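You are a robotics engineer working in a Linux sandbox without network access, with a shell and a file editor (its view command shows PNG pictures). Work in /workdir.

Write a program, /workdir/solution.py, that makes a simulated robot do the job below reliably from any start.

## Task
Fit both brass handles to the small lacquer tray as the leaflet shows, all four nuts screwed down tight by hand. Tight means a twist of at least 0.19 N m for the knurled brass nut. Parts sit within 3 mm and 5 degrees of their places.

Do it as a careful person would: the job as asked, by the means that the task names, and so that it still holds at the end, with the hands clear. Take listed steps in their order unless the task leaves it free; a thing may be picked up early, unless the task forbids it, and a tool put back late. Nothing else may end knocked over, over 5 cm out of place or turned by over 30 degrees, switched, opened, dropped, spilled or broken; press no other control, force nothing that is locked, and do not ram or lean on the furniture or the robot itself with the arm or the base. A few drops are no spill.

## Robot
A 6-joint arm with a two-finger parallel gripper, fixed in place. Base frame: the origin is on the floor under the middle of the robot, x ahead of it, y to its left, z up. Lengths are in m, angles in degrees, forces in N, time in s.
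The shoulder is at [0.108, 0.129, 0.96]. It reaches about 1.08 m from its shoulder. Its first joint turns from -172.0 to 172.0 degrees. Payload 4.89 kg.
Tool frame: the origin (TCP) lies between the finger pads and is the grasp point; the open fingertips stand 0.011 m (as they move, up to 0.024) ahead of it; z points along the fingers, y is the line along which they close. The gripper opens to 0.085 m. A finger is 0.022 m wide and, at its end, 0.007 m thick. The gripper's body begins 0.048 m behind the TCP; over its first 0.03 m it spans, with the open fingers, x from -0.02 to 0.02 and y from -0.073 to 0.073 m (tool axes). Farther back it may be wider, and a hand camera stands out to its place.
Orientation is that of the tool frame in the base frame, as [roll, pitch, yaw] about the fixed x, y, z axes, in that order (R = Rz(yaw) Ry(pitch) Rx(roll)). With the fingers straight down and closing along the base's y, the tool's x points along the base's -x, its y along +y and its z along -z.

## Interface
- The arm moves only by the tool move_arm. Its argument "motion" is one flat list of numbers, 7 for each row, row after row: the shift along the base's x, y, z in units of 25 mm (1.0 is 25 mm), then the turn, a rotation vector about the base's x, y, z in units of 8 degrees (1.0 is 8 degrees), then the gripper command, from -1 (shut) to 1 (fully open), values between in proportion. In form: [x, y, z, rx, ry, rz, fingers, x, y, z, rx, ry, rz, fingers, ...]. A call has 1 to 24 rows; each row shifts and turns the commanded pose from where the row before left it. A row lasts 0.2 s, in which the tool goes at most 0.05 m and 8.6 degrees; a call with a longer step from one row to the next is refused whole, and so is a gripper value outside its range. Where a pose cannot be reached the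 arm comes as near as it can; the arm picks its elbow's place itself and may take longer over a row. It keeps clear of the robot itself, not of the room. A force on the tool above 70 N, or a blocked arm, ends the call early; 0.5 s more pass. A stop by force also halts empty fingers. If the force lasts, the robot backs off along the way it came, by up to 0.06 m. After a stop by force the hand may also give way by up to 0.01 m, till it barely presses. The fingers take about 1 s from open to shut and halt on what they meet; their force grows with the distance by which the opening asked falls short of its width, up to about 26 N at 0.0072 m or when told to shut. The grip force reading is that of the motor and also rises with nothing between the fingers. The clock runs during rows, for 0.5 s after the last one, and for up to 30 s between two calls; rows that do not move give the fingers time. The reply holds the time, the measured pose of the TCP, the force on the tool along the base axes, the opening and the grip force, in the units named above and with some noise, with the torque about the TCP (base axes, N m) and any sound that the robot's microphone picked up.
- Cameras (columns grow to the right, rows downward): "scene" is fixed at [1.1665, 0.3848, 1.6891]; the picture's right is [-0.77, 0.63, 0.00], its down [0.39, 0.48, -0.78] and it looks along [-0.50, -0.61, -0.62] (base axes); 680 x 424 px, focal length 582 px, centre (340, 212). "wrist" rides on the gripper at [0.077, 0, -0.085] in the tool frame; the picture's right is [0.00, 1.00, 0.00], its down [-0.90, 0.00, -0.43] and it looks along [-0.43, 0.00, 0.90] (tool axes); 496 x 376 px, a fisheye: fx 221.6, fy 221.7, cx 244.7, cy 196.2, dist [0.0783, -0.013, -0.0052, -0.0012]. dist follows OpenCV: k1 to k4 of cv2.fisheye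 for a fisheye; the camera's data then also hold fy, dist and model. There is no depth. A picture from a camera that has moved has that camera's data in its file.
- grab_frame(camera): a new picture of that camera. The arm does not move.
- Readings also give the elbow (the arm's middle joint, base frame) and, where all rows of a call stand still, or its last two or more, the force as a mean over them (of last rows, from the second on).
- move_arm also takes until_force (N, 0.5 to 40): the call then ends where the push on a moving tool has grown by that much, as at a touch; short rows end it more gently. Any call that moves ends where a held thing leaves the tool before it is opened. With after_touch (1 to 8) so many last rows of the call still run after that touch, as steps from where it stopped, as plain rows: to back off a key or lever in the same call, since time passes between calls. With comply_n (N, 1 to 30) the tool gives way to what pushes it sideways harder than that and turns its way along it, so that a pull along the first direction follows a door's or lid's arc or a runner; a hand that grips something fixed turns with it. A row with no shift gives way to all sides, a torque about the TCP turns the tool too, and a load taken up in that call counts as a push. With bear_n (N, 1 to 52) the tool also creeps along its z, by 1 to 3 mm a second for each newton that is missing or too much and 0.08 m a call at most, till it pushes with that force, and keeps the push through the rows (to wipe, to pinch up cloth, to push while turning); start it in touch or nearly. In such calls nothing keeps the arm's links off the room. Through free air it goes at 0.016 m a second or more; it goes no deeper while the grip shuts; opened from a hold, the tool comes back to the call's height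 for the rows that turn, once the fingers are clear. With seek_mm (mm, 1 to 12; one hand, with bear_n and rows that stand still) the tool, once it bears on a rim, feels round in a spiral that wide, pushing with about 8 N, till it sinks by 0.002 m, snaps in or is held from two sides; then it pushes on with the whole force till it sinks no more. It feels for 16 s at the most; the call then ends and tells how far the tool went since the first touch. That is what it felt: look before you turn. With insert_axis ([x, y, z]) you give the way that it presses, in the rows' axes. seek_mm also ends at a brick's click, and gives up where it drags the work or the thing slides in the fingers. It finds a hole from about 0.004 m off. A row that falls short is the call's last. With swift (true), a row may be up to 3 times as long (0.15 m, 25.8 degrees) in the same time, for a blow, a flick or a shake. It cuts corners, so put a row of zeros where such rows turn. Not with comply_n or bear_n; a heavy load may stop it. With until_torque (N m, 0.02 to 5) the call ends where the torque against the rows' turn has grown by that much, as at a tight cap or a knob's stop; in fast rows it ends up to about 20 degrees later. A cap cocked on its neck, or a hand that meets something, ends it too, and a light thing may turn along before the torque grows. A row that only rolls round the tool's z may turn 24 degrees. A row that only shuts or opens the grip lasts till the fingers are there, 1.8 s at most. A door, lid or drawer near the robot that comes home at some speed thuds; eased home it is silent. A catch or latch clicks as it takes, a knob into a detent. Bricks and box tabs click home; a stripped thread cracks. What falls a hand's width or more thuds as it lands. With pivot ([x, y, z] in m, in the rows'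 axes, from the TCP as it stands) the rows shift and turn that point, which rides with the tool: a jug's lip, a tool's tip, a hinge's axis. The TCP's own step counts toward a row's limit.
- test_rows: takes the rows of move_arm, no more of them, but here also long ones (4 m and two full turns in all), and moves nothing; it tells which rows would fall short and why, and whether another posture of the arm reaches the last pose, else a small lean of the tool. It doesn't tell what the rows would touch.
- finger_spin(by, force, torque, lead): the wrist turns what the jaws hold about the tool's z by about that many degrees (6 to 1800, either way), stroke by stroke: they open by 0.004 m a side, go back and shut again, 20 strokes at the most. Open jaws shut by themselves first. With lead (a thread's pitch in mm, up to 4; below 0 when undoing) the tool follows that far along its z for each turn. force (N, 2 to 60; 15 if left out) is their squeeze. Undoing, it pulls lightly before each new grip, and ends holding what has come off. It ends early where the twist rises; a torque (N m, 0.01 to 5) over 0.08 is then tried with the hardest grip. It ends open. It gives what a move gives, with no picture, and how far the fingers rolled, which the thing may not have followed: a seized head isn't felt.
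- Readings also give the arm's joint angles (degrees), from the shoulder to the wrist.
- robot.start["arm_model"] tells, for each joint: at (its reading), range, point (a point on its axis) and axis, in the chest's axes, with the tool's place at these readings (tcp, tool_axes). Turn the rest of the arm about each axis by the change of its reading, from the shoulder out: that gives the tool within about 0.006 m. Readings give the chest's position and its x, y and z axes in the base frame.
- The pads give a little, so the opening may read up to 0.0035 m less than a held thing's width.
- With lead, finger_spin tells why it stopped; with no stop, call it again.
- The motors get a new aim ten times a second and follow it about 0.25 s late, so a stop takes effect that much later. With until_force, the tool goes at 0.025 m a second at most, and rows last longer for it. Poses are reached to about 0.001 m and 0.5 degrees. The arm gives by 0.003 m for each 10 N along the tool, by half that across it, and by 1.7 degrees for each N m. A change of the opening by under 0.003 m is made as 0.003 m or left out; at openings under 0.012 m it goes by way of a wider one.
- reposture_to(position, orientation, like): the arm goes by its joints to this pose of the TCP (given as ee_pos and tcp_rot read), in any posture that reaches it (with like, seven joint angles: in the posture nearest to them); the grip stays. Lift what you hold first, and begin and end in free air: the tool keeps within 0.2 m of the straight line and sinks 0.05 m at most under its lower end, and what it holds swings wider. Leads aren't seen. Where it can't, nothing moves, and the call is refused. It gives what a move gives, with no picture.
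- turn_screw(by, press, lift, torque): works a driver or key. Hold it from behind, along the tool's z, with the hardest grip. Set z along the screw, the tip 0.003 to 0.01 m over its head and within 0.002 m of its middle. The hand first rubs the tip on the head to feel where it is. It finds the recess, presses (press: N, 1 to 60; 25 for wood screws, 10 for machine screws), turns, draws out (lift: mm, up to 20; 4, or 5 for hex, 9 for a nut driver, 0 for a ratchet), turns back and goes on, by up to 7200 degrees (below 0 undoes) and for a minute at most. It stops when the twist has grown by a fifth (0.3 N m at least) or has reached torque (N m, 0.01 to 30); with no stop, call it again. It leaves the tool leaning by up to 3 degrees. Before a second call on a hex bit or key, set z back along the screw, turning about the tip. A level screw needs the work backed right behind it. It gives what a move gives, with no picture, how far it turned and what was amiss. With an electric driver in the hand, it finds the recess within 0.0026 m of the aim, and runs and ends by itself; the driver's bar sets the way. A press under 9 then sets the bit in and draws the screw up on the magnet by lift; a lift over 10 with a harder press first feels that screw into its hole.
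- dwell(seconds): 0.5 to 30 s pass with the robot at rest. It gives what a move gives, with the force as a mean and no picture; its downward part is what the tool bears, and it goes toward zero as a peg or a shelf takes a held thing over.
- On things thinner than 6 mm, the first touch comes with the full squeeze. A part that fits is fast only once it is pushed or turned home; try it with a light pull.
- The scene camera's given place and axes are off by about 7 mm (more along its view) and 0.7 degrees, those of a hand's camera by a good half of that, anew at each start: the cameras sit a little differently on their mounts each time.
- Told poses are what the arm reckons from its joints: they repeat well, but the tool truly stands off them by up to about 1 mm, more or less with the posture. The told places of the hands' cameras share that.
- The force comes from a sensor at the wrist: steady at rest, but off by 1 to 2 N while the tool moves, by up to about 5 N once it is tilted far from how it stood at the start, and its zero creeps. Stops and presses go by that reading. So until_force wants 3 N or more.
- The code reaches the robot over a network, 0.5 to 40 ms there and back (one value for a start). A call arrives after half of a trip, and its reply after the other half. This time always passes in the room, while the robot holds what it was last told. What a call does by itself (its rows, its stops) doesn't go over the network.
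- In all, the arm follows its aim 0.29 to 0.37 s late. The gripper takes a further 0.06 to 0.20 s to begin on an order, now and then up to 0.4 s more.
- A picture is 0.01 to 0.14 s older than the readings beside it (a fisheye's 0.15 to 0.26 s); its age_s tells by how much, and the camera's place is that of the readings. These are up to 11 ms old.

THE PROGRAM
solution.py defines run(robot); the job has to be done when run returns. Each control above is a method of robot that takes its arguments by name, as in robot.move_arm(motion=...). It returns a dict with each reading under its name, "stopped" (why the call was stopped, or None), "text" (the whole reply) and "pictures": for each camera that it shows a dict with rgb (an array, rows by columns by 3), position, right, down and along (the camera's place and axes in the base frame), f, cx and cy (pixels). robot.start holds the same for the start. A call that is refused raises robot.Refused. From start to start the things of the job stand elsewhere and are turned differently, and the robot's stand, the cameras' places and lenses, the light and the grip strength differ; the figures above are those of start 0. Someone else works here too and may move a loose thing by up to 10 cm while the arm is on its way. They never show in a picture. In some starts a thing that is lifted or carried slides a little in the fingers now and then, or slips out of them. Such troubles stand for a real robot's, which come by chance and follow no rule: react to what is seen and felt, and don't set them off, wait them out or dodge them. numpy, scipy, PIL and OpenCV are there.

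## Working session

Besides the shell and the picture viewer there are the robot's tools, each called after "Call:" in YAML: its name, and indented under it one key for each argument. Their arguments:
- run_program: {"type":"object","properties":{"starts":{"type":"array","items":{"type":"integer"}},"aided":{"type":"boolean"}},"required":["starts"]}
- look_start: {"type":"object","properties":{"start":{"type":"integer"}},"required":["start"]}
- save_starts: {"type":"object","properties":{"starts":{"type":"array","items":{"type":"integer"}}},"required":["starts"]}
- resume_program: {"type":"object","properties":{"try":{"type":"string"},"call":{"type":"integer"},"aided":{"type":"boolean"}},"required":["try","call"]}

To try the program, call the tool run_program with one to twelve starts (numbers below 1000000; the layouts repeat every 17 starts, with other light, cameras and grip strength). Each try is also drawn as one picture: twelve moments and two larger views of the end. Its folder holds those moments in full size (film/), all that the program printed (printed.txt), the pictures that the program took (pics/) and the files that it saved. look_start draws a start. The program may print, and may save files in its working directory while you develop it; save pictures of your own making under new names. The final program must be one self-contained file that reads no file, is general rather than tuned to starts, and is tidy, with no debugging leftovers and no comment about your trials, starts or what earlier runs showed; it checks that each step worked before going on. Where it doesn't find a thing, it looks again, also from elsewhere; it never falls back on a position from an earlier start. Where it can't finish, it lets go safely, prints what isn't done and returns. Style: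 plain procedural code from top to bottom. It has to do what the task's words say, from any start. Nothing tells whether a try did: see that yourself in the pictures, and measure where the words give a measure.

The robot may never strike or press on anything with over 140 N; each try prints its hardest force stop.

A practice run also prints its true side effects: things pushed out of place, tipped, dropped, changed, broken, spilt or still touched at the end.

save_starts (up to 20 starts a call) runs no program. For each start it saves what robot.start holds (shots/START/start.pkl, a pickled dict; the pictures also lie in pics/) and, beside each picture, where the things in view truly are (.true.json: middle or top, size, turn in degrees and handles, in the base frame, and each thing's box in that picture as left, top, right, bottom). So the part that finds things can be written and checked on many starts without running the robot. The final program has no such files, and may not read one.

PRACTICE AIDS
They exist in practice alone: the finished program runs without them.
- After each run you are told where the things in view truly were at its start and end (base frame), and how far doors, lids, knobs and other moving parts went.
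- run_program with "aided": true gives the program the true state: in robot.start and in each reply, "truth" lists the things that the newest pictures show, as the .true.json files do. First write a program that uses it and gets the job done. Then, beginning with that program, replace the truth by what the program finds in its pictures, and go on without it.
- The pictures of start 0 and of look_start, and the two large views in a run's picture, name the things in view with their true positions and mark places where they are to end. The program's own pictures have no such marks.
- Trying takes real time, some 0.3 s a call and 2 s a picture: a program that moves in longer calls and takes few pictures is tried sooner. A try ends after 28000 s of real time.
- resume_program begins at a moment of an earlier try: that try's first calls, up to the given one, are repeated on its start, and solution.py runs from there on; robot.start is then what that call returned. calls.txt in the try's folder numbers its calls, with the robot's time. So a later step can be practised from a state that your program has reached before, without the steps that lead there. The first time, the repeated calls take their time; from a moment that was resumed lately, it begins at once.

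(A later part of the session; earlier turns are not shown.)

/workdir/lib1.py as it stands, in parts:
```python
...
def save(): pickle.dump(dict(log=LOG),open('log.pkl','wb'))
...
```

```bash
cd /workdir && awk '/STEP the near right nut/,0' runs/025_start46/trace.txt | grep "chose" | cut -c1-170; awk '/STEP the near right post/,/STEP the near left nut/' runs/025_start46/trace.txt | grep -v found; cat pics_at.py; python3 pics_at.py 025_start46 1590 2160; ls runs/025_start46/film
```

```text
1547.2   chose 151.7659 30 crowding 0.0
1547.2   chose 46.7659 0 crowding 0.0
1554.9   chose 119.6544 0 crowding 0.0
1578.2   chose 91.8716 0 crowding 0.0
1592.4   chose 91.8716 0 crowding 0.0
1850.0   chose 181.7935 30 crowding 0.0
1902.7   chose 151.7935 30 crowding 0.0
1902.7   chose 91.7935 0 crowding 0.0
401.3 STEP the near right post
401.3   chose 151.8872 20 crowding 0.0
401.3   chose 46.8872 0 crowding 0.0
412.7 look post [ 0.3663 -0.5035  0.7819] [ 0.01 -0.02  1.  ] 0.4425 moved [-0.0003 -0.0006 -0.0002]
412.7   chose 173.9117 0 crowding 0.0
432.5   grip [-0.0001  0.0003  0.0003] 0.0168 26.7 [0.2 0.3 1.1]
437.6   rim 0.0 -0.02 [-0.      0.0003 -0.3297] 44
437.6   chose 91.5575 0 crowding 0.0
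447.5   set [-0.0001 -0.0005  0.0016] [-0.3  0.4  1.5]
450.4   chose 91.5575 0 crowding 0.0
455.5 look post [ 0.0782 -0.5149  0.786 ] [0. 0. 1.] 0.6923 moved [-0.0006 -0.0008 -0.0018]
461.7   circle [ 0.0007 -0.0002  0.02  ] 0.9513
477.8   grip [-0.0001 -0.0002 -0.0002] 0.0175 27.2 [0.2 0.  1.5]
481.1   detour
485.4   rim -0.0965 0.08 [0.0007 0.0002 0.4058] 36
486.3   detour
500.5   tap 0 0 False 0.847 [0.  0.2 1.2]
508.5   seat [-0.0564 -0.4157  0.8204] [-0.1 -0.2  1.8]
513.4 STEP the left bar
513.4   chose 91.9633 0 crowding 0.0
513.4   chose 0.0 0 crowding 0.0
523.6 look bar [ 0.455 -0.482  0.783] [0. 1. 0.] 1.4053 moved [0. 0. 0.]
523.6   chose 90.0 0 crowding 0.0
542.5   grip [-0.0002 -0.0002  0.0002] 0.0182 26.9 [ 0.2 -1.   0.9]
546.7   rim 0.09 0 [-0.0001 -0.001   0.0165] 44
548.2   hole [-0.0009 -0.0004  0.    ] 0.9593
566.7   bar 0.0 0.0 0.0 True [ 0.2723 -0.5084  0.8459] [ 0.1  0.3 -1.4] [-0.15 -0.02  0.02]
578.5   bar height 0.8467
578.5 STEP the right bar
578.5   chose 91.9798 35 crowding 0.0
578.5   chose 0.0 0 crowding 0.0
586.9 look bar [ 0.401 -0.482  0.783] [0. 1. 0.] 1.4349 moved [0. 0. 0.]
586.9   chose 90.0 35 crowding 0.0
609.7   grip [0.0001 0.0004 0.0007] 0.0182 26.7 [0.2 2.2 1.3]
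614.5   rim -0.09 0 [-0.      0.0007  0.0059] 49
615.8   detour
620.1   hole [-0.0001  0.     -0.0001] 0.9065
641.5   bar 0.0 0.0 0.0 True [-0.0533 -0.5189  0.8454] [-0.1  2.4 -2.4] [-0.37 -0.02  0.08]
653.1   bar height 0.8465
653.1 STEP the near left nut
import sys,glob,re
# usage: pics_at.py run t0 t1 -> picture files grabbed in that time span
def pics_at(run,t0,t1):
    ts=[float(l.split()[1]) for l in open(f'runs/{run}/calls.txt') if 'grab_frame' in l]
    fs=sorted(glob.glob(f'runs/{run}/pics/*.png'),key=lambda f:(int(f.split('/')[-1].split('_')[0]),f))
    fs=[f for f in fs if not f.split('/')[-1].startswith('000_')]
    assert len(fs)==len(ts),(len(fs),len(ts))
    return [f for f,t in zip(fs,ts) if t0<=t<=t1]
if __name__=='__main__':
    print(*pics_at(sys.argv[1],float(sys.argv[2]),float(sys.argv[3])))
runs/025_start46/pics/951_wrist.png runs/025_start46/pics/953_wrist.png runs/025_start46/pics/955_wrist.png runs/025_start46/pics/958_wrist.png runs/025_start46/pics/972_wrist.png runs/025_start46/pics/1124_wrist.png runs/025_start46/pics/1136_wrist.png runs/025_start46/pics/1139_wrist.png runs/025_start46/pics/1142_wrist.png runs/025_start46/pics/1145_wrist.png runs/025_start46/pics/1148_wrist.png runs/025_start46/pics/1151_wrist.png runs/025_start46/pics/1154_wrist.png runs/025_start46/pics/1157_wrist.png runs/025_start46/pics/1160_wrist.png runs/025_start46/pics/1163_wrist.png runs/025_start46/pics/1166_wrist.png runs/025_start46/pics/1169_wrist.png runs/025_start46/pics/1172_wrist.png runs/025_start46/pics/1175_wrist.png runs/025_start46/pics/1178_wrist.png runs/025_start46/pics/1181_wrist.png runs/025_start46/pics/1198_wrist.png runs/025_start46/pics/1200_wrist.png runs/025_start46/pics/1202_wrist.png runs/025_start46/pics/1205_wrist.png runs/025_start46/pics/1219_wrist.png
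00_0s.png
01_44s.png
02_110s.png
03_186s.png
04_299s.png
05_469s.png
06_716s.png
07_889s.png
08_1096s.png
09_1350s.png
10_1752s.png
11_2154s.png
```

View /workdir/runs/025_start46/film.png

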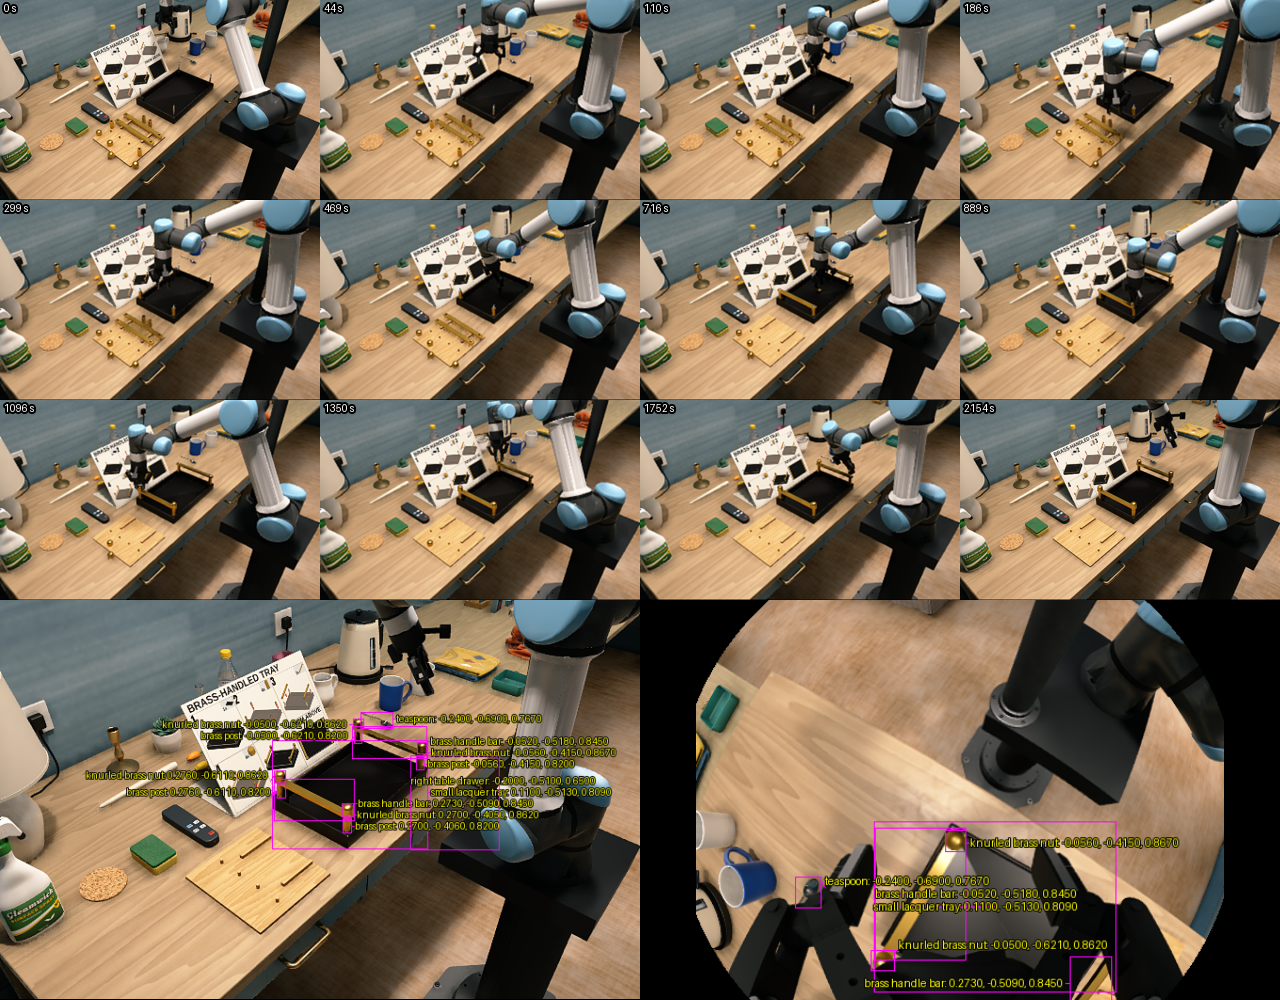

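```bash
cd /workdir && cat > crop.py <<'E'
import sys
from PIL import Image
out=sys.argv[1]; box=tuple(map(int,sys.argv[2].split(','))); sc=int(sys.argv[3])
ims=[Image.open(f).crop(box) for f in sys.argv[4:]]
w,h=ims[0].size
M=Image.new('RGB',(w*sc*len(ims),h*sc))
for i,im in enumerate(ims): M.paste(im.resize((w*sc,h*sc),Image.LANCZOS),(i*w*sc,0))
M.save(out)
E
P=runs/025_start46/pics; python3 crop.py t.png 195,190,295,300 4 $P/972_wrist.png $P/1124_wrist.png $P/1219_wrist.png; for s in 48 19 24 30; do echo == $s; awk '/STEP the near right nut/,0' runs/025_start$s/trace.txt | grep -v "found" | cut -c1-120 | awk '/stroke/{printf "%s ", $4; next}{print}' | grep -v "turned\|look\|set \|rim\|circle" | head -60; done
```

```text
== 48
1904.3 STEP the near right nut
1904.3   chose 185.7369 30 crowding 0.0
1904.3   chose 50.7369 0 crowding 0.0
1913.5   chose 159.4604 0 crowding 0.0
1935.8   grip [0.0003 0.0002 0.0002] 0.0252 26.8 [-0.6 -0.8  0.8]
1941.0   chose 185.3582 0 crowding 0.0
1957.2   chose 50.7128 0 crowding 0.0
1984.5   grip [0.0008 0.0004 0.0003] 0.0252 27.0 [-1.6 -3.2  1. ]
1986.3   chose 185.7128 50 crowding 0.0
2005.7   chose 50.7128 0 crowding 0.0
2048.7   grip [ 0.0005 -0.0005 -0.0007] 0.0252 27.0 [-1.6 -1.9  0.3]
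2052.1   detour
2073.3   tap 0 0 True 0.8554 [-1.2 -1.9 -0.5]
2076.2   engaged [-0.0048 -0.3468  0.8668] [-1.  -2.9 -0.5]
-0.2045 -0.1188 -0.0542 -0.0863 -0.0681 -0.0925 -0.0541 -0.1093 -0.1137 -0.0926 -0.0954 -0.088 -0.0726 -0.0667 -0.0466 -0.0574 -0.1083 -0.0802 -0.0972 -0.0358 -0.0324 -0.0669 -0.0191 0.2337 0.1993 0.2167 
== 19
2013.1 STEP the near right nut
2013.1   chose 157.5232 20 crowding 0.0
2013.1   chose 52.5232 0 crowding 0.0
2020.9   chose 129.7252 0 crowding 0.0
2038.3   grip [-0.0003  0.0002  0.0005] 0.0256 42.3 [0.8 1.  0.9]
2043.1   chose 97.4583 0 crowding 0.0
2056.9   chose 52.4583 0 crowding 0.0
2085.6   grip [-0.0002 -0.0002  0.0002] 0.0253 41.8 [-0.7  1.7  1. ]
2100.5   tap 0 0 True 0.8553 [-0.4  2.8  0. ]
2103.4   engaged [ 0.0221 -0.4118  0.8668] [ 0.1  2.  -0.3]
0.0079 0.0057 0.0162 0.038 0.0062 -0.0242 0.0267 0.0176 -0.0021 0.0154 0.0094 -0.0073 0.0284 0.0289 0.0167 0.017 0.0094 0.0274 0.0089 0.026 -0.0017 0.0062 -0.0232 0.2489 0.2971 0.2351 
== 24
1698.2 STEP the near right nut
1698.2   chose 538.5449 20 crowding 0.0
1698.2   chose 403.5449 0 crowding 0.0
1705.9   chose 482.4164 0 crowding 0.0
1731.3   grip [ 0.0003 -0.0007  0.0007] 0.0252 35.9 [ 0.8 -0.4  0.2]
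1736.1   chose 448.8582 0 crowding 0.0
1750.0   chose 403.8582 0 crowding 0.0
1782.1   grip [-0.0003 -0.0001  0.0001] 0.0252 36.2 [ 1.2 -1.3  0.6]
1797.2   tap 0 0 True 0.8556 [ 0.9  0.9 -0.1]
1799.9   engaged [ 0.0352 -0.376   0.8668] [ 1.4  0.  -0.4]
0.0725 0.0967 0.0985 0.0711 0.0884 0.0675 0.098 0.122 0.0977 0.0998 0.1057 0.0967 0.0847 0.0731 0.0809 0.1086 0.0848 0.0832 0.0601 0.0919 0.073 0.1042 0.1242 0.5033 0.5135 0.424 
== 30
1928.5 STEP the near right nut
1928.5   chose 154.0684 30 crowding 0.0
1928.5   chose 49.0684 0 crowding 0.0
1938.1   chose 141.4204 0 crowding 0.0
1959.3   grip [ 0.      0.0001 -0.0001] 0.0231 24.6 [ 0.3 -0.2  0.1]
1964.6   chose 4.0308 0 crowding 0.0
1981.4   chose 49.1561 0 crowding 0.0
1987.3   chose 95.1198 0 crowding 0.0
2007.5   grip [ 0.0001  0.0001 -0.0003] 0.0257 24.8 [ 0.1 -0.5  0.4]
2010.6   chose 184.1056 0 crowding 0.0
2027.5   chose 49.1257 0 crowding 0.0
2052.9   grip [ 0.0004 -0.      0.0002] 0.0257 24.7 [ 1.3 -0.2  0.8]
2054.8   chose 184.1257 50 crowding 0.0
2074.7   chose 49.1257 0 crowding 0.0
2108.2   grip [-0.0003 -0.0001  0.0001] 0.0257 24.7 [ 0.6 -0.7  1.3]
2111.9   detour
2126.0   tap 0 0 True 0.8558 [ 1.4  0.8 -0.3]
2128.9   engaged [-0.0081 -0.3822  0.8671] [ 1.3  0.2 -0.8]
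0.128 0.1601 0.1149 0.1146 0.1486 0.1189 0.1403 0.1113 0.1293 0.1224 0.124 0.1284 0.1099 0.0965 0.0884 0.1064 0.1334 0.1134 0.0897 0.1083 0.1244 0.1333 0.1303 0.3419 0.3345 0.3178 
```

View /workdir/t.png

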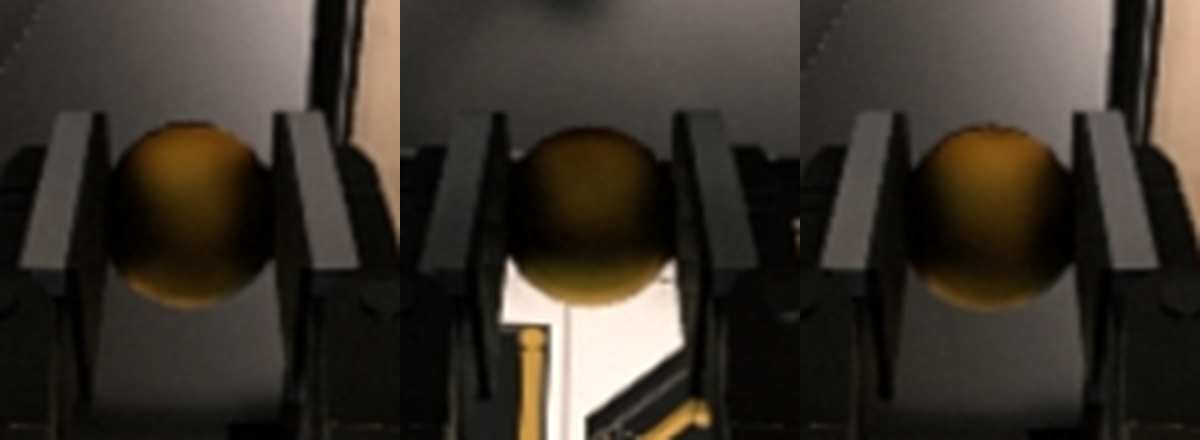

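```bash
cd /workdir && ls runs/025_start46; tail -12 runs/025_start46/calls.txt | cut -c1-250; for s in 48 30; do awk '/STEP the near right nut/,0' runs/025_start$s/trace.txt | grep stroke | cut -c1-120; done; for s in 46 48 26 32 18 19 24 30; do echo == $s; awk '/STEP.*nut/{printf "\n%s %s: ", $4,$5; c=1} /chose/&&c{printf "lean %s | ", $4; c=0} /stroke/{printf "%.2f ", $4}' runs/025_start$s/trace.txt; done
```

```text
calls.txt
film
film.png
pics
printed.txt
solution.py
trace.txt
1261 2127.8 s move_arm
1262 2131.4 s move_arm
1263 2132.9 s move_arm
1264 2136.6 s move_arm
1265 2138.3 s move_arm
1266 2142.4 s move_arm
1267 2143.7 s move_arm
1268 2147.6 s move_arm
1269 2149.1 s move_arm
1270 2150.1 s move_arm
1271 2151.6 s move_arm
1272 2153.5 s move_arm
2087.7   stroke 0.0 -0.2045 [ 0.4 -1.8  2.5] 0.0255 0
2097.5   stroke 60.0 -0.1188 [-2.6  1.5 -0.1] 0.0255 0
2107.6   stroke 120.0 -0.0542 [-2.2  1.5  0.9] 0.0252 0
2117.6   stroke 180.0 -0.0863 [1.  0.2 3.9] 0.0255 0
2128.1   stroke 240.0 -0.0681 [ 0.7 -0.2  4. ] 0.0255 0
2138.1   stroke 300.0 -0.0925 [ 2.2  2.3 -0.2] 0.0252 0
2148.2   stroke 360.0 -0.0541 [1.5 0.8 3.2] 0.0255 0
2158.4   stroke 420.0 -0.1093 [ 0.9 -0.4  3.3] 0.0255 0
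2168.1   stroke 480.0 -0.1137 [ 4.9 -2.6  0.8] 0.0252 0
2178.8   stroke 540.0 -0.0926 [ 0.5 -0.3  0.5] 0.0255 0
2188.8   stroke 600.0 -0.0954 [-2.1  1.2  0.4] 0.0255 0
2198.5   stroke 660.0 -0.088 [ 3.3 -1.1  2.5] 0.0252 0
2208.3   stroke 720.0 -0.0726 [-2.2  1.7  0.4] 0.0255 0
2218.4   stroke 780.0 -0.0667 [ 0.1 -0.1  0.5] 0.0255 0
2228.0   stroke 840.0 -0.0466 [-4.4  4.3  0.2] 0.0252 0
2238.1   stroke 900.0 -0.0574 [0.4 0.6 0. ] 0.0255 0
2247.5   stroke 960.0 -0.1083 [ 2.4 -5.8  0.5] 0.0255 0
2258.0   stroke 1020.0 -0.0802 [ 3.8 -2.   0.3] 0.0255 0
2268.3   stroke 1080.0 -0.0972 [-0.2  4.2  0.9] 0.0255 0
2278.7   stroke 1140.0 -0.0358 [-4.2  4.7  4.4] 0.0255 0
2288.8   stroke 1200.0 -0.0324 [-1.9  2.2  0.2] 0.0255 0
2298.8   stroke 1260.0 -0.0669 [ 6.4 -3.2  0.5] 0.0255 0
2309.1   stroke 1320.0 -0.0191 [ 4.9 -5.1  1.6] 0.0255 0
2319.2   stroke 1380.0 0.2337 [ 2.8 -1.9  0.5] 0.0255 0
2329.4   stroke 1440.0 0.1993 [2.  2.9 1.3] 0.0255 0
2339.7   stroke 1500.0 0.2167 [0.2 4.8 0.7] 0.0255 0
2139.9   stroke 0.0 0.128 [-1.7  3.3 -0.3] 0.0257 0
2150.1   stroke 60.0 0.1601 [-0.3  3.2 -0.2] 0.0257 0
2159.8   stroke 120.0 0.1149 [-1.1  2.6 -0.3] 0.0257 0
2170.2   stroke 180.0 0.1146 [0.2 0.4 0.1] 0.0257 0
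2180.7   stroke 240.0 0.1486 [1.3 0.9 3.3] 0.0257 0
2191.1   stroke 300.0 0.1189 [ 3.3  1.1 -0.1] 0.0257 0
2201.6   stroke 360.0 0.1403 [ 2.2 -3.5  0.1] 0.0257 0
2211.8   stroke 420.0 0.1113 [-0.2 -0.6  2.8] 0.0257 0
2222.3   stroke 480.0 0.1293 [3.9 0.8 0.1] 0.0257 0
2232.2   stroke 540.0 0.1224 [ 2.1 -3.4  1.2] 0.0257 0
2243.2   stroke 600.0 0.124 [ 0.2 -0.2  0.2] 0.0257 0
2253.7   stroke 660.0 0.1284 [-0.2  0.8  2.5] 0.0257 0
2263.7   stroke 720.0 0.1099 [-0.7  3.1  0.6] 0.0257 0
2273.6   stroke 780.0 0.0965 [-0.4  0.2  3.4] 0.0257 0
2284.1   stroke 840.0 0.0884 [-0.6 -0.2  2.9] 0.0252 0
2294.3   stroke 900.0 0.1064 [-0.6 -0.7 -0.3] 0.0257 0
2304.8   stroke 960.0 0.1334 [-1.5  2.9  0.2] 0.0257 0
2314.5   stroke 1020.0 0.1134 [ 0.6  0.  -0.5] 0.0252 0
2324.9   stroke 1080.0 0.0897 [ 0.3 -0.7  0.2] 0.0257 0
2335.0   stroke 1140.0 0.1083 [-0.1  0.1  3.8] 0.0257 0
2345.0   stroke 1200.0 0.1244 [-2.   2.9  4.4] 0.0252 0
2356.8   stroke 1260.0 0.1333 [ 0.5 -0.7 -0.6] 0.0257 0
2367.9   stroke 1320.0 0.1303 [-0.1 -0.2  3.3] 0.0257 0
2377.8   stroke 1380.0 0.3419 [0.  0.4 2.9] 0.0257 0
2388.2   stroke 1440.0 0.3345 [0.2 0.9 0.1] 0.0257 0
2398.7   stroke 1500.0 0.3178 [-0.4  2.6 -0.3] 0.0257 0
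== 46

near left: lean 0 | 0.03 0.03 0.03 0.03 0.02 0.02 0.02 0.02 0.03 0.02 0.01 0.34 0.34 0.33 
far left: lean 0 | 0.03 0.03 0.03 0.04 0.02 0.01 0.00 0.02 0.02 -0.00 0.01 0.31 0.27 0.26 
far right: lean 20 | 0.08 0.06 0.08 0.07 0.08 0.05 0.09 0.09 0.04 0.06 0.07 0.07 0.08 0.09 0.06 0.06 0.06 0.06 0.04 0.05 0.04 0.07 0.08 0.40 0.41 0.41 
near right: lean 30 | 0.20 0.23 0.23 == 48

near left: lean 0 | 0.04 0.02 0.03 0.02 0.01 0.02 0.02 0.02 0.02 0.01 0.02 0.37 0.35 0.36 
far left: lean 0 | 0.03 0.04 0.03 0.03 0.05 0.04 0.02 0.03 0.03 0.05 0.03 0.33 0.35 0.33 
far right: lean 20 | -0.05 -0.04 -0.06 -0.07 -0.07 -0.03 -0.03 -0.04 -0.02 -0.04 -0.01 -0.01 -0.00 -0.00 -0.05 -0.01 -0.01 -0.02 0.02 -0.03 -0.00 -0.04 -0.02 0.28 0.28 0.25 
near right: lean 30 | -0.20 -0.12 -0.05 -0.09 -0.07 -0.09 -0.05 -0.11 -0.11 -0.09 -0.10 -0.09 -0.07 -0.07 -0.05 -0.06 -0.11 -0.08 -0.10 -0.04 -0.03 -0.07 -0.02 0.23 0.20 0.22 == 26

near left: lean 0 | 0.06 0.05 0.07 0.01 0.04 0.04 0.05 0.05 0.04 0.04 0.03 0.26 0.28 0.26 
far left: lean 0 | 0.02 0.02 -0.01 0.02 0.01 0.02 -0.00 -0.02 0.03 0.01 0.03 0.20 0.23 0.23 
far right: lean 0 | 0.05 0.03 0.02 0.05 0.02 0.02 0.03 0.04 0.03 0.04 0.04 0.23 0.22 0.25 
near right: lean 0 | == 32

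near left: lean 0 | 0.02 0.05 0.03 0.00 0.02 0.01 0.03 0.02 0.03 0.03 -0.00 0.38 0.38 0.34 
far left: lean 0 | 0.01 0.04 0.02 0.02 0.03 0.01 -0.03 -0.03 -0.01 -0.01 0.03 0.29 0.26 0.28 
far right: lean 0 | 0.02 0.04 0.01 0.03 0.03 -0.02 0.04 0.03 0.05 0.04 -0.03 0.33 0.36 0.37 
near right: lean 0 | 0.04 0.06 0.04 0.05 0.03 0.04 0.03 0.03 0.03 0.04 -0.03 0.25 0.24 0.25 == 18

near left: lean 0 | 0.05 0.04 0.03 0.03 0.03 0.03 0.01 0.02 0.02 0.03 0.02 0.50 0.45 0.42 
far left: lean 0 | 0.04 0.03 0.02 0.01 0.03 0.02 0.02 0.03 0.04 0.03 0.02 0.45 0.25 0.28 
far right: lean 0 | 0.03 0.02 0.01 0.02 0.02 0.03 -0.01 0.01 -0.01 0.02 0.02 0.36 0.36 0.39 
near right: lean 0 | 0.04 -0.02 0.03 -0.02 0.00 0.01 0.01 0.02 0.02 0.02 0.02 0.47 0.45 0.54 == 19

near left: lean 0 | 0.02 -0.02 0.03 0.03 0.05 0.01 -0.00 0.01 -0.02 0.03 0.02 0.43 0.40 0.45 
far left: lean 0 | -0.01 0.00 0.01 0.03 0.03 -0.01 -0.01 0.00 -0.05 -0.00 0.01 0.35 0.37 0.41 
far right: lean 0 | -0.00 0.02 0.03 0.03 0.03 0.03 0.03 0.05 0.05 -0.01 0.03 0.28 0.29 0.29 
near right: lean 20 | 0.01 0.01 0.02 0.04 0.01 -0.02 0.03 0.02 -0.00 0.02 0.01 -0.01 0.03 0.03 0.02 0.02 0.01 0.03 0.01 0.03 -0.00 0.01 -0.02 0.25 0.30 0.24 == 24

near left: lean 0 | 0.03 0.03 0.03 0.01 0.03 0.03 0.02 0.02 -0.01 0.04 0.09 0.55 0.59 0.54 
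far left: lean 0 | 0.02 0.02 0.03 0.04 0.03 0.03 0.01 0.02 0.02 0.01 0.03 0.52 0.52 0.49 
far right: lean 0 | 0.04 0.03 0.02 0.02 0.03 -0.01 0.02 -0.02 0.03 -0.02 0.02 0.33 0.49 0.49 
near right: lean 20 | 0.07 0.10 0.10 0.07 0.09 0.07 0.10 0.12 0.10 0.10 0.11 0.10 0.08 0.07 0.08 0.11 0.08 0.08 0.06 0.09 0.07 0.10 0.12 0.50 0.51 0.42 == 30

near left: lean 0 | 0.01 0.01 0.02 0.03 0.02 0.02 0.03 0.02 0.02 0.04 0.03 0.36 0.34 0.32 
far left: lean 0 | 0.04 0.04 0.03 0.01 0.01 0.02 0.02 0.02 0.04 0.03 0.02 0.33 0.34 0.18 
far right: lean 20 | 0.01 0.07 0.07 0.07 -0.01 0.03 0.03 0.05 0.02 0.03 0.04 0.05 0.04 0.04 0.04 0.04 0.03 0.04 0.04 0.02 0.04 0.06 0.06 0.21 0.31 0.32 
near right: lean 30 | 0.13 0.16 0.11 0.11 0.15 0.12 0.14 0.11 0.13 0.12 0.12 0.13 0.11 0.10 0.09 0.11 0.13 0.11 0.09 0.11 0.12 0.13 0.13 0.34 0.33 0.32 
```

```bash
cd /workdir && for s in 46 48 26 32 18 19 24 30; do echo; echo == $s; awk '/STEP/{printf "\n%s %s %s: ", $4,$5,$6; c=1} /chose/&&c{printf "lean %s | ", $4; c=0} / tap /{printf "(%s,%s)%s ", $3,$4,substr($6,3)} / bar [-0-9]/{printf "B"} /SETBACK/{printf "SETBACK "}' runs/025_start$s/trace.txt; done
```

```text
== 46

near left post: lean 0 | (0,0)8471 
far left post: lean 0 | (0,0)8469 
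far right post: lean 20 | (0,0)8466 
near right post: lean 20 | (0,0)847 
left bar : lean 0 | B
right bar : lean 35 | B
near left nut: lean 0 | (0,0)8557 
far left nut: lean 0 | (0,0)8553 
far right nut: lean 20 | (0,0)8554 
near right nut: lean 30 | (0,0)8575 (1.3,0)8586 (1.3,180)8565 (1.3,60)8585 (1.3,240)8559 (1.3,120)8586 (1.3,300)858 (2.5,0)8584 (2.5,30)8587 (2.5,60)8589 (2.5,90)8591 (2.5,120)8592 (2.5,150)8595 (2.5,180)8594 (2.5,210)8593 (2.5,240)8594 (2.5,270)8592 (2.5,300)8592 (2.5,330)8573 SETBACK (0,0)8576 (1.3,0)8585 (1.3,180)8564 (1.3,60)8585 (1.3,240)8573 (1.3,120)8589 (1.3,300)8587 (2.5,0)8592 (2.5,30)859 (2.5,60)859 (2.5,90)8587 (2.5,120)8587 (2.5,150)8588 (2.5,180)8587 (2.5,210)8583 (2.5,240)8569 
== 48

near left post: lean 0 | (0,0)8471 
far left post: lean 0 | (0,0)8568 (1.3,0)8581 (1.3,180)8485 
far right post: lean 20 | (0,0)8464 
near right post: lean 30 | (0,0)8468 
left bar : lean 0 | BBB
right bar : lean 20 | BBBBBBBBBBBBBBBSETBACK B
near left nut: lean 0 | (0,0)8555 
far left nut: lean 0 | (0,0)8556 
far right nut: lean 20 | (0,0)8556 
near right nut: lean 30 | (0,0)8554 
== 26

near left post: lean 0 | (0,0)847 
far left post: lean 0 | (0,0)8475 
far right post: lean 0 | (0,0)8474 
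near right post: lean 0 | (0,0)847 
left bar : lean 0 | B
right bar : lean 0 | B
near left nut: lean 0 | (0,0)8558 (1.3,0)8556 
far left nut: lean 0 | (0,0)8563 (1.3,0)8554 
far right nut: lean 0 | (0,0)8555 
near right nut: lean 0 | SETBACK SETBACK SETBACK SETBACK SETBACK SETBACK 
== 32

near left post: lean 0 | SETBACK (0,0)8469 
far left post: lean 0 | (0,0)8471 
far right post: lean 0 | SETBACK (0,0)8475 
near right post: lean 0 | SETBACK (0,0)8464 
left bar : lean 0 | B
right bar : lean 0 | B
near left nut: lean 0 | (0,0)8554 
far left nut: lean 0 | (0,0)8551 
far right nut: lean 0 | (0,0)8554 
near right nut: lean 0 | (0,0)8554 
== 18

near left post: lean 0 | (0,0)8469 
far left post: lean 0 | (0,0)8473 
far right post: lean 0 | (0,0)8463 
near right post: lean 20 | (0,0)8474 
left bar : lean 0 | BBB
right bar : lean 0 | B
near left nut: lean 0 | (0,0)8552 
far left nut: lean 0 | (0,0)8553 
far right nut: lean 0 | (0,0)8555 
near right nut: lean 0 | (0,0)8555 
== 19

near left post: lean 0 | (0,0)8469 
far left post: lean 0 | (0,0)8469 
far right post: lean 0 | (0,0)8575 (1.3,0)858 (1.3,180)8579 (1.3,60)8484 
near right post: lean 20 | (0,0)8476 
left bar : lean 0 | B
right bar : lean 0 | B
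near left nut: lean 0 | (0,0)8558 
far left nut: lean 0 | (0,0)8557 (1.3,0)8583 (1.3,180)858 (1.3,60)8587 (1.3,240)8561 (1.3,120)8585 (1.3,300)8586 (2.5,0)8589 (2.5,30)8586 (2.5,60)8587 (2.5,90)8586 (2.5,120)8587 (2.5,150)8586 (2.5,180)8586 (2.5,210)8582 (2.5,240)8563 (2.5,270)859 (2.5,300)8588 (2.5,330)8588 SETBACK (0,0)8552 
far right nut: lean 0 | (0,0)858 (1.3,0)8581 (1.3,180)8573 (1.3,60)8583 (1.3,240)8588 (1.3,120)8561 
near right nut: lean 20 | (0,0)8553 
== 24

near left post: lean 0 | SETBACK (0,0)8467 
far left post: lean 0 | (0,0)8473 
far right post: lean 0 | SETBACK (0,0)8475 
near right post: lean 20 | (0,0)8474 
left bar : lean 0 | B
right bar : lean 0 | B
near left nut: lean 0 | (0,0)8556 
far left nut: lean 0 | (0,0)8559 
far right nut: lean 0 | (0,0)8555 
near right nut: lean 20 | (0,0)8556 
== 30

near left post: lean 0 | (0,0)8474 
far left post: lean 0 | (0,0)8463 
far right post: lean 0 | (0,0)8467 
near right post: lean 20 | (0,0)8572 (1.3,0)8481 
left bar : lean 0 | SETBACK BBB
right bar : lean 0 | B
near left nut: lean 0 | (0,0)8554 
far left nut: lean 0 | (0,0)8558 
far right nut: lean 20 | SETBACK (0,0)8555 
near right nut: lean 30 | (0,0)8558 
```

```bash
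cd /workdir && grep -n "SETBACK" runs/025_start19/trace.txt; awk '/STEP the far right nut/,/STEP the near right nut/' runs/025_start19/trace.txt | grep -v "found\|stroke" | cut -c1-130 | head -70
```

```text
201:1375.2 SETBACK the nut did not find its stud
1691.7 STEP the far right nut
1691.7   chose 97.6925 0 crowding 0.0
1691.7   chose 52.6925 0 crowding 0.0
1697.9 look nut [ 0.6192 -0.4529  0.7796] [-0.    0.02  1.  ] 0.8714 moved [ 0.0002 -0.0005 -0.0006]
1697.9   chose 129.2484 0 crowding 0.0
1721.9   grip [ 0.0003 -0.0007 -0.0007] 0.0256 42.8 [0.4 0.5 0.6]
1726.7   rim 0.0 -0.02 [ 0.0008 -0.0002  0.0343] 54
1726.7   chose 97.7269 0 crowding 0.0
1737.6   set [ 0.0002  0.0002 -0.0003] [0.  0.5 0.8]
1740.6   chose 52.7269 0 crowding 0.0
1746.1 look nut [ 0.1698 -0.4971  0.7775] [0. 0. 1.] 0.8733 moved [0.001  0.0009 0.0001]
1750.9   circle [ 0.001  -0.0007  0.0045] 0.6081
1769.6   grip [ 0.0002  0.0003 -0.0002] 0.0256 42.2 [-0.6  0.2  0.9]
1774.8   rim -0.094 -0.08 [ 0.0001 -0.0006 -0.2037] 32
1785.1   tap 0 0 True 0.858 [0.  0.5 0.5]
1786.7   turned [ 0.0503 -0.6183  0.8695] [-0.1  0.4 -0.1]
1796.0   tap 1.3 0 True 0.8581 [0.6 0.  0.8]
1797.6   turned [ 0.0503 -0.6167  0.8695] [0.3 0.2 0.7]
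1811.0   tap 1.3 180 True 0.8573 [ 0.   0.1 -0.7]
1812.6   turned [ 0.0496 -0.6194  0.8693] [-3.9 -0.4 -0.7]
1823.9   tap 1.3 60 True 0.8583 [0.  0.2 0.8]
1825.5   turned [ 0.0491 -0.6176  0.8699] [0.  0.6 0.7]
1837.7   tap 1.3 240 True 0.8588 [0.4 0.2 0.7]
1839.2   turned [ 0.0514 -0.6189  0.8703] [0.4 0.  0.7]
1855.9   tap 1.3 120 True 0.8561 [ 0.1  0.4 -2.1]
1857.4   turned [ 0.0493 -0.6193  0.8675] [-2.4 -2.4 -3.4]
1858.8   engaged [ 0.0493 -0.6193  0.8675] [-0.2  0.2  0.2]
2013.1 STEP the near right nut
```

```bash
cd /workdir && awk '/STEP the far left nut/,/STEP the far right nut/' runs/025_start19/trace.txt | grep -v "found\|stroke" | cut -c1-130 | head -70; awk '/STEP the near left nut/,/STEP the far right nut/' runs/025_start26/trace.txt | grep "tap\|turned\|engaged"; awk '/STEP the left bar/,/STEP the near left nut/' runs/025_start48/trace.txt | grep -v "found" | cut -c1-150
```

```text
908.1 STEP the far left nut
908.1   chose 96.9495 0 crowding 0.0
908.1   chose 276.9495 0 crowding 0.0
920.5 look nut [ 0.6272 -0.6399  0.7738] [ 0.36 -0.32 -0.88] 0.7521 moved [-0.0003  0.0003  0.002 ]
920.5   chose 93.2514 0 crowding 0.0
943.9   grip [ 0.0003 -0.0006 -0.0002] 0.0279 42.0 [-0.5  0.5  0.9]
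948.7   rim 0.0 -0.02 [ 0.0022 -0.0019  0.5292] 50
948.7   chose 97.4787 0 crowding 0.0
959.3   set [ 0.0002 -0.0003  0.0013] [0.  0.4 0.6]
962.3   chose 52.4787 0 crowding 0.0
968.0 look nut [ 0.1649 -0.4971  0.7773] [-0. -0. -1.] 0.973 moved [-0.0021  0.0018 -0.0025]
984.9   grip [0.0002 0.0003 0.0003] 0.0283 41.9 [-0.3  1.7  0.2]
986.7   chose 187.4787 50 crowding 0.0
1003.0   set [0.001  0.0005 0.0028] [-1.2  1.6 -0.4]
1006.0   chose 52.4787 0 crowding 0.0
1014.2 look nut [ 0.1716 -0.5012  0.7785] [-1.    0.08  0.  ] 0.9582 moved [ 0.0038 -0.0031 -0.0028]
1014.2   chose 175.4751 0 crowding 0.0
1033.4   grip [ 0.     -0.0002  0.0006] 0.0256 41.7 [-0.1  0.4  0.9]
1038.4   rim 0.0 -0.02 [-0.0001  0.0003 -0.0023] 54
1038.4   chose 7.1013 0 crowding 0.0
1051.5   set [ 0.0001 -0.0001 -0.0001] [-0.6  0.3  0.8]
1054.4   chose 52.4764 0 crowding 0.0
1060.1 look nut [ 0.169  -0.4994  0.7785] [1.   0.02 0.  ] 0.8641 moved [ 0.0022 -0.001   0.0001]
1081.2   grip [-0.0002 -0.0004  0.0005] 0.0256 41.4 [-1.   1.4  0. ]
1083.0   chose 187.4764 50 crowding 0.0
1099.4   set [ 0.0012 -0.0007  0.0041] [-0.5  2.  -0.4]
1102.4   chose 52.4764 0 crowding 0.0
1110.7 look nut [ 0.1681 -0.4975  0.7775] [0. 0. 1.] 0.8691 moved [ 0.0002  0.0016 -0.0042]
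1115.1   circle [ 0.0009 -0.0007  0.0045] 0.6592
1132.6   grip [-0.0003  0.     -0.0004] 0.0256 41.9 [0.  0.2 0.8]
1137.8   rim 0.094 -0.08 [-0.0003  0.0003  0.0068] 31
1148.1   tap 0 0 True 0.8557 [ 0.1 -1.  -4.2]
1149.7   turned [ 0.3709 -0.5755  0.8695] [ 0.   0.2 -0.8]
1156.1   tap 1.3 0 True 0.8583 [0.1 0.4 0.9]
1157.7   turned [ 0.3708 -0.5737  0.8698] [0.4 0.8 0.5]
1166.8   tap 1.3 180 True 0.858 [ 0.   0.4 -0.6]
1168.4   turned [ 0.3712 -0.5761  0.8697] [-1.   0.1  0.1]
1180.5   tap 1.3 60 True 0.8587 [-0.3  0.3  0.6]
1182.1   turned [ 0.3692 -0.5739  0.8701] [ 0.  -0.1  0.5]
1191.4   tap 1.3 240 True 0.8561 [-1.8 -0.5 -3.3]
1193.0   turned [ 0.3713 -0.5758  0.8697] [-2.6  2.2 -1. ]
1211.0   tap 1.3 120 True 0.8585 [-0.1  0.7  0.5]
1212.6   turned [ 0.37   -0.5764  0.8697] [ 0.1  0.5 -0.6]
1226.1   tap 1.3 300 True 0.8586 [0.  0.2 0.4]
1227.7   turned [ 0.3719 -0.5747  0.87  ] [ 0.   0.6 -0.3]
1240.7   tap 2.5 0 True 0.8589 [0.3 0.4 1. ]
1242.3   turned [ 0.3708 -0.5723  0.8704] [0.  0.7 0.5]
1257.5   tap 2.5 30 True 0.8586 [-0.2  0.   0.1]
1259.1   turned [ 0.3692 -0.5727  0.8701] [-0.3  1.   0.6]
1269.5   tap 2.5 60 True 0.8587 [0.1 0.5 0.3]
1271.0   turned [ 0.3692 -0.5736  0.8702] [-0.3  0.5  0.5]
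1281.4   tap 2.5 90 True 0.8586 [0.1 0.3 0.4]
1283.0   turned [ 0.3691 -0.5751  0.8701] [-0.2  0.7  0.1]
1289.6   tap 2.5 120 True 0.8587 [-0.2  0.4  0.5]
1291.2   turned [ 0.3684 -0.577   0.87  ] [0.3 0.7 0.2]
1298.5   tap 2.5 150 True 0.8586 [0.1 0.5 0.3]
1300.1   turned [ 0.3696 -0.5776  0.8701] [-0.1  0.8  0.3]
1306.4   tap 2.5 180 True 0.8586 [-0.1  0.6  0.2]
1308.0   turned [ 0.3711 -0.5781  0.8702] [-0.1  0.1  0.1]
1319.2   tap 2.5 210 True 0.8582 [0.3 1.  0.1]
1320.8   turned [ 0.3716 -0.5776  0.8699] [-0.1  1.   0.4]
1330.3   tap 2.5 240 True 0.8563 [-1.8  1.2 -3.3]
1331.8   turned [ 0.3727 -0.5769  0.8704] [-1.   0.4 -0.3]
1340.1   tap 2.5 270 True 0.859 [0.  0.7 0.2]
1341.7   turned [ 0.3734 -0.575   0.8705] [0.1 0.2 0.2]
1355.0   tap 2.5 300 True 0.8588 [0.3 0.6 0.5]
1356.6   turned [ 0.3731 -0.5737  0.8703] [-0.1  0.4  0.5]
1371.0   tap 2.5 330 True 0.8588 [-0.3  0.4  0.6]
1372.6   turned [ 0.3715 -0.5728  0.8704] [0.2 1.3 0.6]
1375.2 SETBACK the nut did not find its stud
773.1   tap 0 0 True 0.8558 [ 3.   0.5 -4.8]
774.8   turned [ 0.508  -0.3587  0.8687] [ 0.  -0.1 -1.2]
783.5   tap 1.3 0 True 0.8556 [ 0.8 -1.4 -2.7]
785.1   turned [ 0.5077 -0.3575  0.867 ] [-2.2 -2.1 -3.3]
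786.5   engaged [ 0.5077 -0.3575  0.867 ] [ 0.3 -0.7 -1. ]
1026.7   tap 0 0 True 0.8563 [ 0.4 -0.1 -1.2]
1028.3   turned [ 0.5156 -0.5642  0.8683] [ 0.7 -1.  -0.8]
1035.1   tap 1.3 0 True 0.8554 [ 1.2 -0.8 -2. ]
1036.7   turned [ 0.5156 -0.5636  0.8668] [ 0.8  0.  -3.1]
1038.1   engaged [ 0.5156 -0.5636  0.8668] [ 0.7  0.6 -1.4]
576.3 STEP the left bar
576.3   chose 95.5024 0 crowding 0.0
576.3   chose 0.0 0 crowding 0.0
587.8 look bar [ 0.5055 -0.431   0.783 ] [0. 1. 0.] 1.3695 moved [0. 0. 0.]
587.8   chose 90.0 0 crowding 0.0
605.8   grip [0.0002 0.0004 0.    ] 0.0179 27.0 [-0.6 -1.3 -0.2]
609.8   rim 0.09 0 [-0.0006 -0.0014  0.0376] 46
611.3   hole [-0.0014 -0.      0.    ] 0.9357
632.5   bar 0.0 0.0 0.0 True [ 0.3292 -0.4205  0.8658] [-0.6 -1.  -2.1] [-0.06 -0.09 -0.01]
651.0   bar 0.0013 0.0 0.0 True [ 0.329  -0.4185  0.8652] [-0.5 -0.2 -2.5] [ 0.06 -0.07  0.01]
673.5   bar -0.0013 0.0 0.0 True [ 0.3296 -0.4219  0.8485] [-0.3 -0.3 -1.6] [-0.06 -0.01 -0.02]
684.8   bar height 0.8466
684.8 STEP the right bar
684.8   chose 95.54 20 crowding 0.0
684.8   chose 0.0 0 crowding 0.0
692.9 look bar [ 0.4515 -0.431   0.783 ] [0. 1. 0.] 1.3576 moved [0. 0. 0.]
692.9   chose 90.0 20 crowding 0.0
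716.8   grip [-0.0001  0.0003 -0.0001] 0.0179 26.8 [-0.5 -1.1  0.4]
721.4   rim -0.09 0 [0.0003 0.0008 0.0328] 44
723.1   hole [-0.0024 -0.0003 -0.0009] 0.7109
742.8   bar 0.0 0.0 0.0 True [ 0.0049 -0.4514  0.8504] [-0.6 -2.4 -1.7] [ 0.04 -0.03 -0.02]
755.8   bar 0.0013 0.0 0.0 True [ 0.0058 -0.4499  0.8682] [-0.3 -1.2 -1.7] [ 0.06 -0.04  0.02]
774.7   bar -0.0013 0.0 0.0 True [ 0.006  -0.4516  0.8669] [-0.4 -1.4 -2.2] [ 0.12 -0.06  0.02]
792.3   bar 0.0 0.0013 0.0013 True [ 0.005  -0.4511  0.8677] [-0.2 -2.6 -2.2] [ 0.21 -0.06  0.04]
804.8   bar 0.0 -0.0013 -0.0013 True [ 0.0068 -0.4505  0.8678] [-0.6 -1.2 -2.2] [ 0.08 -0.09  0.  ]
811.3   bar 0.0 0.0 0.0013 True [ 0.0051 -0.4513  0.8677] [-0.1 -4.3 -4.1] [-0.06 -0.1  -0.01]
822.9   bar 0.0 0.0 -0.0013 True [ 0.0061 -0.4502  0.8681] [ 0.  -1.4 -2.1] [ 0.11 -0.02  0.05]
835.4   bar 0.0026 0.0 0.0 True [ 0.0052 -0.4479  0.8677] [-0.4 -1.5 -2.4] [ 0.14 -0.08  0.04]
846.1   bar -0.0026 0.0 0.0 True [ 0.0055 -0.4532  0.8673] [-0.3 -1.2 -1.8] [ 0.14 -0.05  0.01]
859.9   bar 0.0013 0.0013 0.0013 True [ 0.0042 -0.4496  0.8679] [-0.3 -1.3 -2.1] [ 0.09 -0.07  0.03]
868.5   bar 0.0013 -0.0013 -0.0013 True [ 0.0065 -0.4492  0.868 ] [-0.1 -1.5 -1.3] [ 0.14 -0.05  0.03]
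878.1   bar -0.0013 0.0013 0.0013 True [ 0.0045 -0.4519  0.8507] [ 0.  -1.7 -1.3] [ 0.03 -0.05  0.01]
890.0   bar -0.0013 -0.0013 -0.0013 True [ 0.0065 -0.4517  0.8673] [-0.3 -1.7 -1.7] [ 0.15 -0.03  0.06]
905.8   bar 0.0 0.0013 -0.0013 True [ 0.0055 -0.4515  0.8674] [-0.4 -1.7 -2. ] [ 0.14 -0.14 -0.04]
911.2   bar 0.0 -0.0013 0.0013 True [ 0.0054 -0.4505  0.8679] [-0.3 -1.9 -2. ] [ 0.11 -0.09  0.05]
912.0 SETBACK the bar did not go over its studs
914.9   rim 0.0 -0.02 [-0.0008 -0.0001  0.0066] 56
926.0   set [-0.0009  0.0003  0.005 ] [-0.7 -2.  -1.4]
966.6   chose 95.5794 20 crowding 0.0
966.6   chose 0.0 0 crowding 0.0
988.8 look bar [ 0.4503 -0.4279  0.783 ] [0. 1. 0.] 1.3375 moved [0. 0. 0.]
988.8   chose 90.0 20 crowding 0.0
1013.0   grip [ 0.0004  0.0002 -0.0004] 0.0179 27.4 [-0.3 -1.6  1.6]
1017.7   rim -0.09 0 [ 0.0009  0.0005 -0.0064] 44
1019.3   hole [-0.0007  0.     -0.0003] 0.7977
1031.7   bar 0.0 0.0 0.0 True [ 0.0049 -0.4502  0.8459] [-0.7 -2.2 -1.8] [ 0.17 -0.11  0.02]
1042.9   bar height 0.8468
1042.9 STEP the near left nut
```

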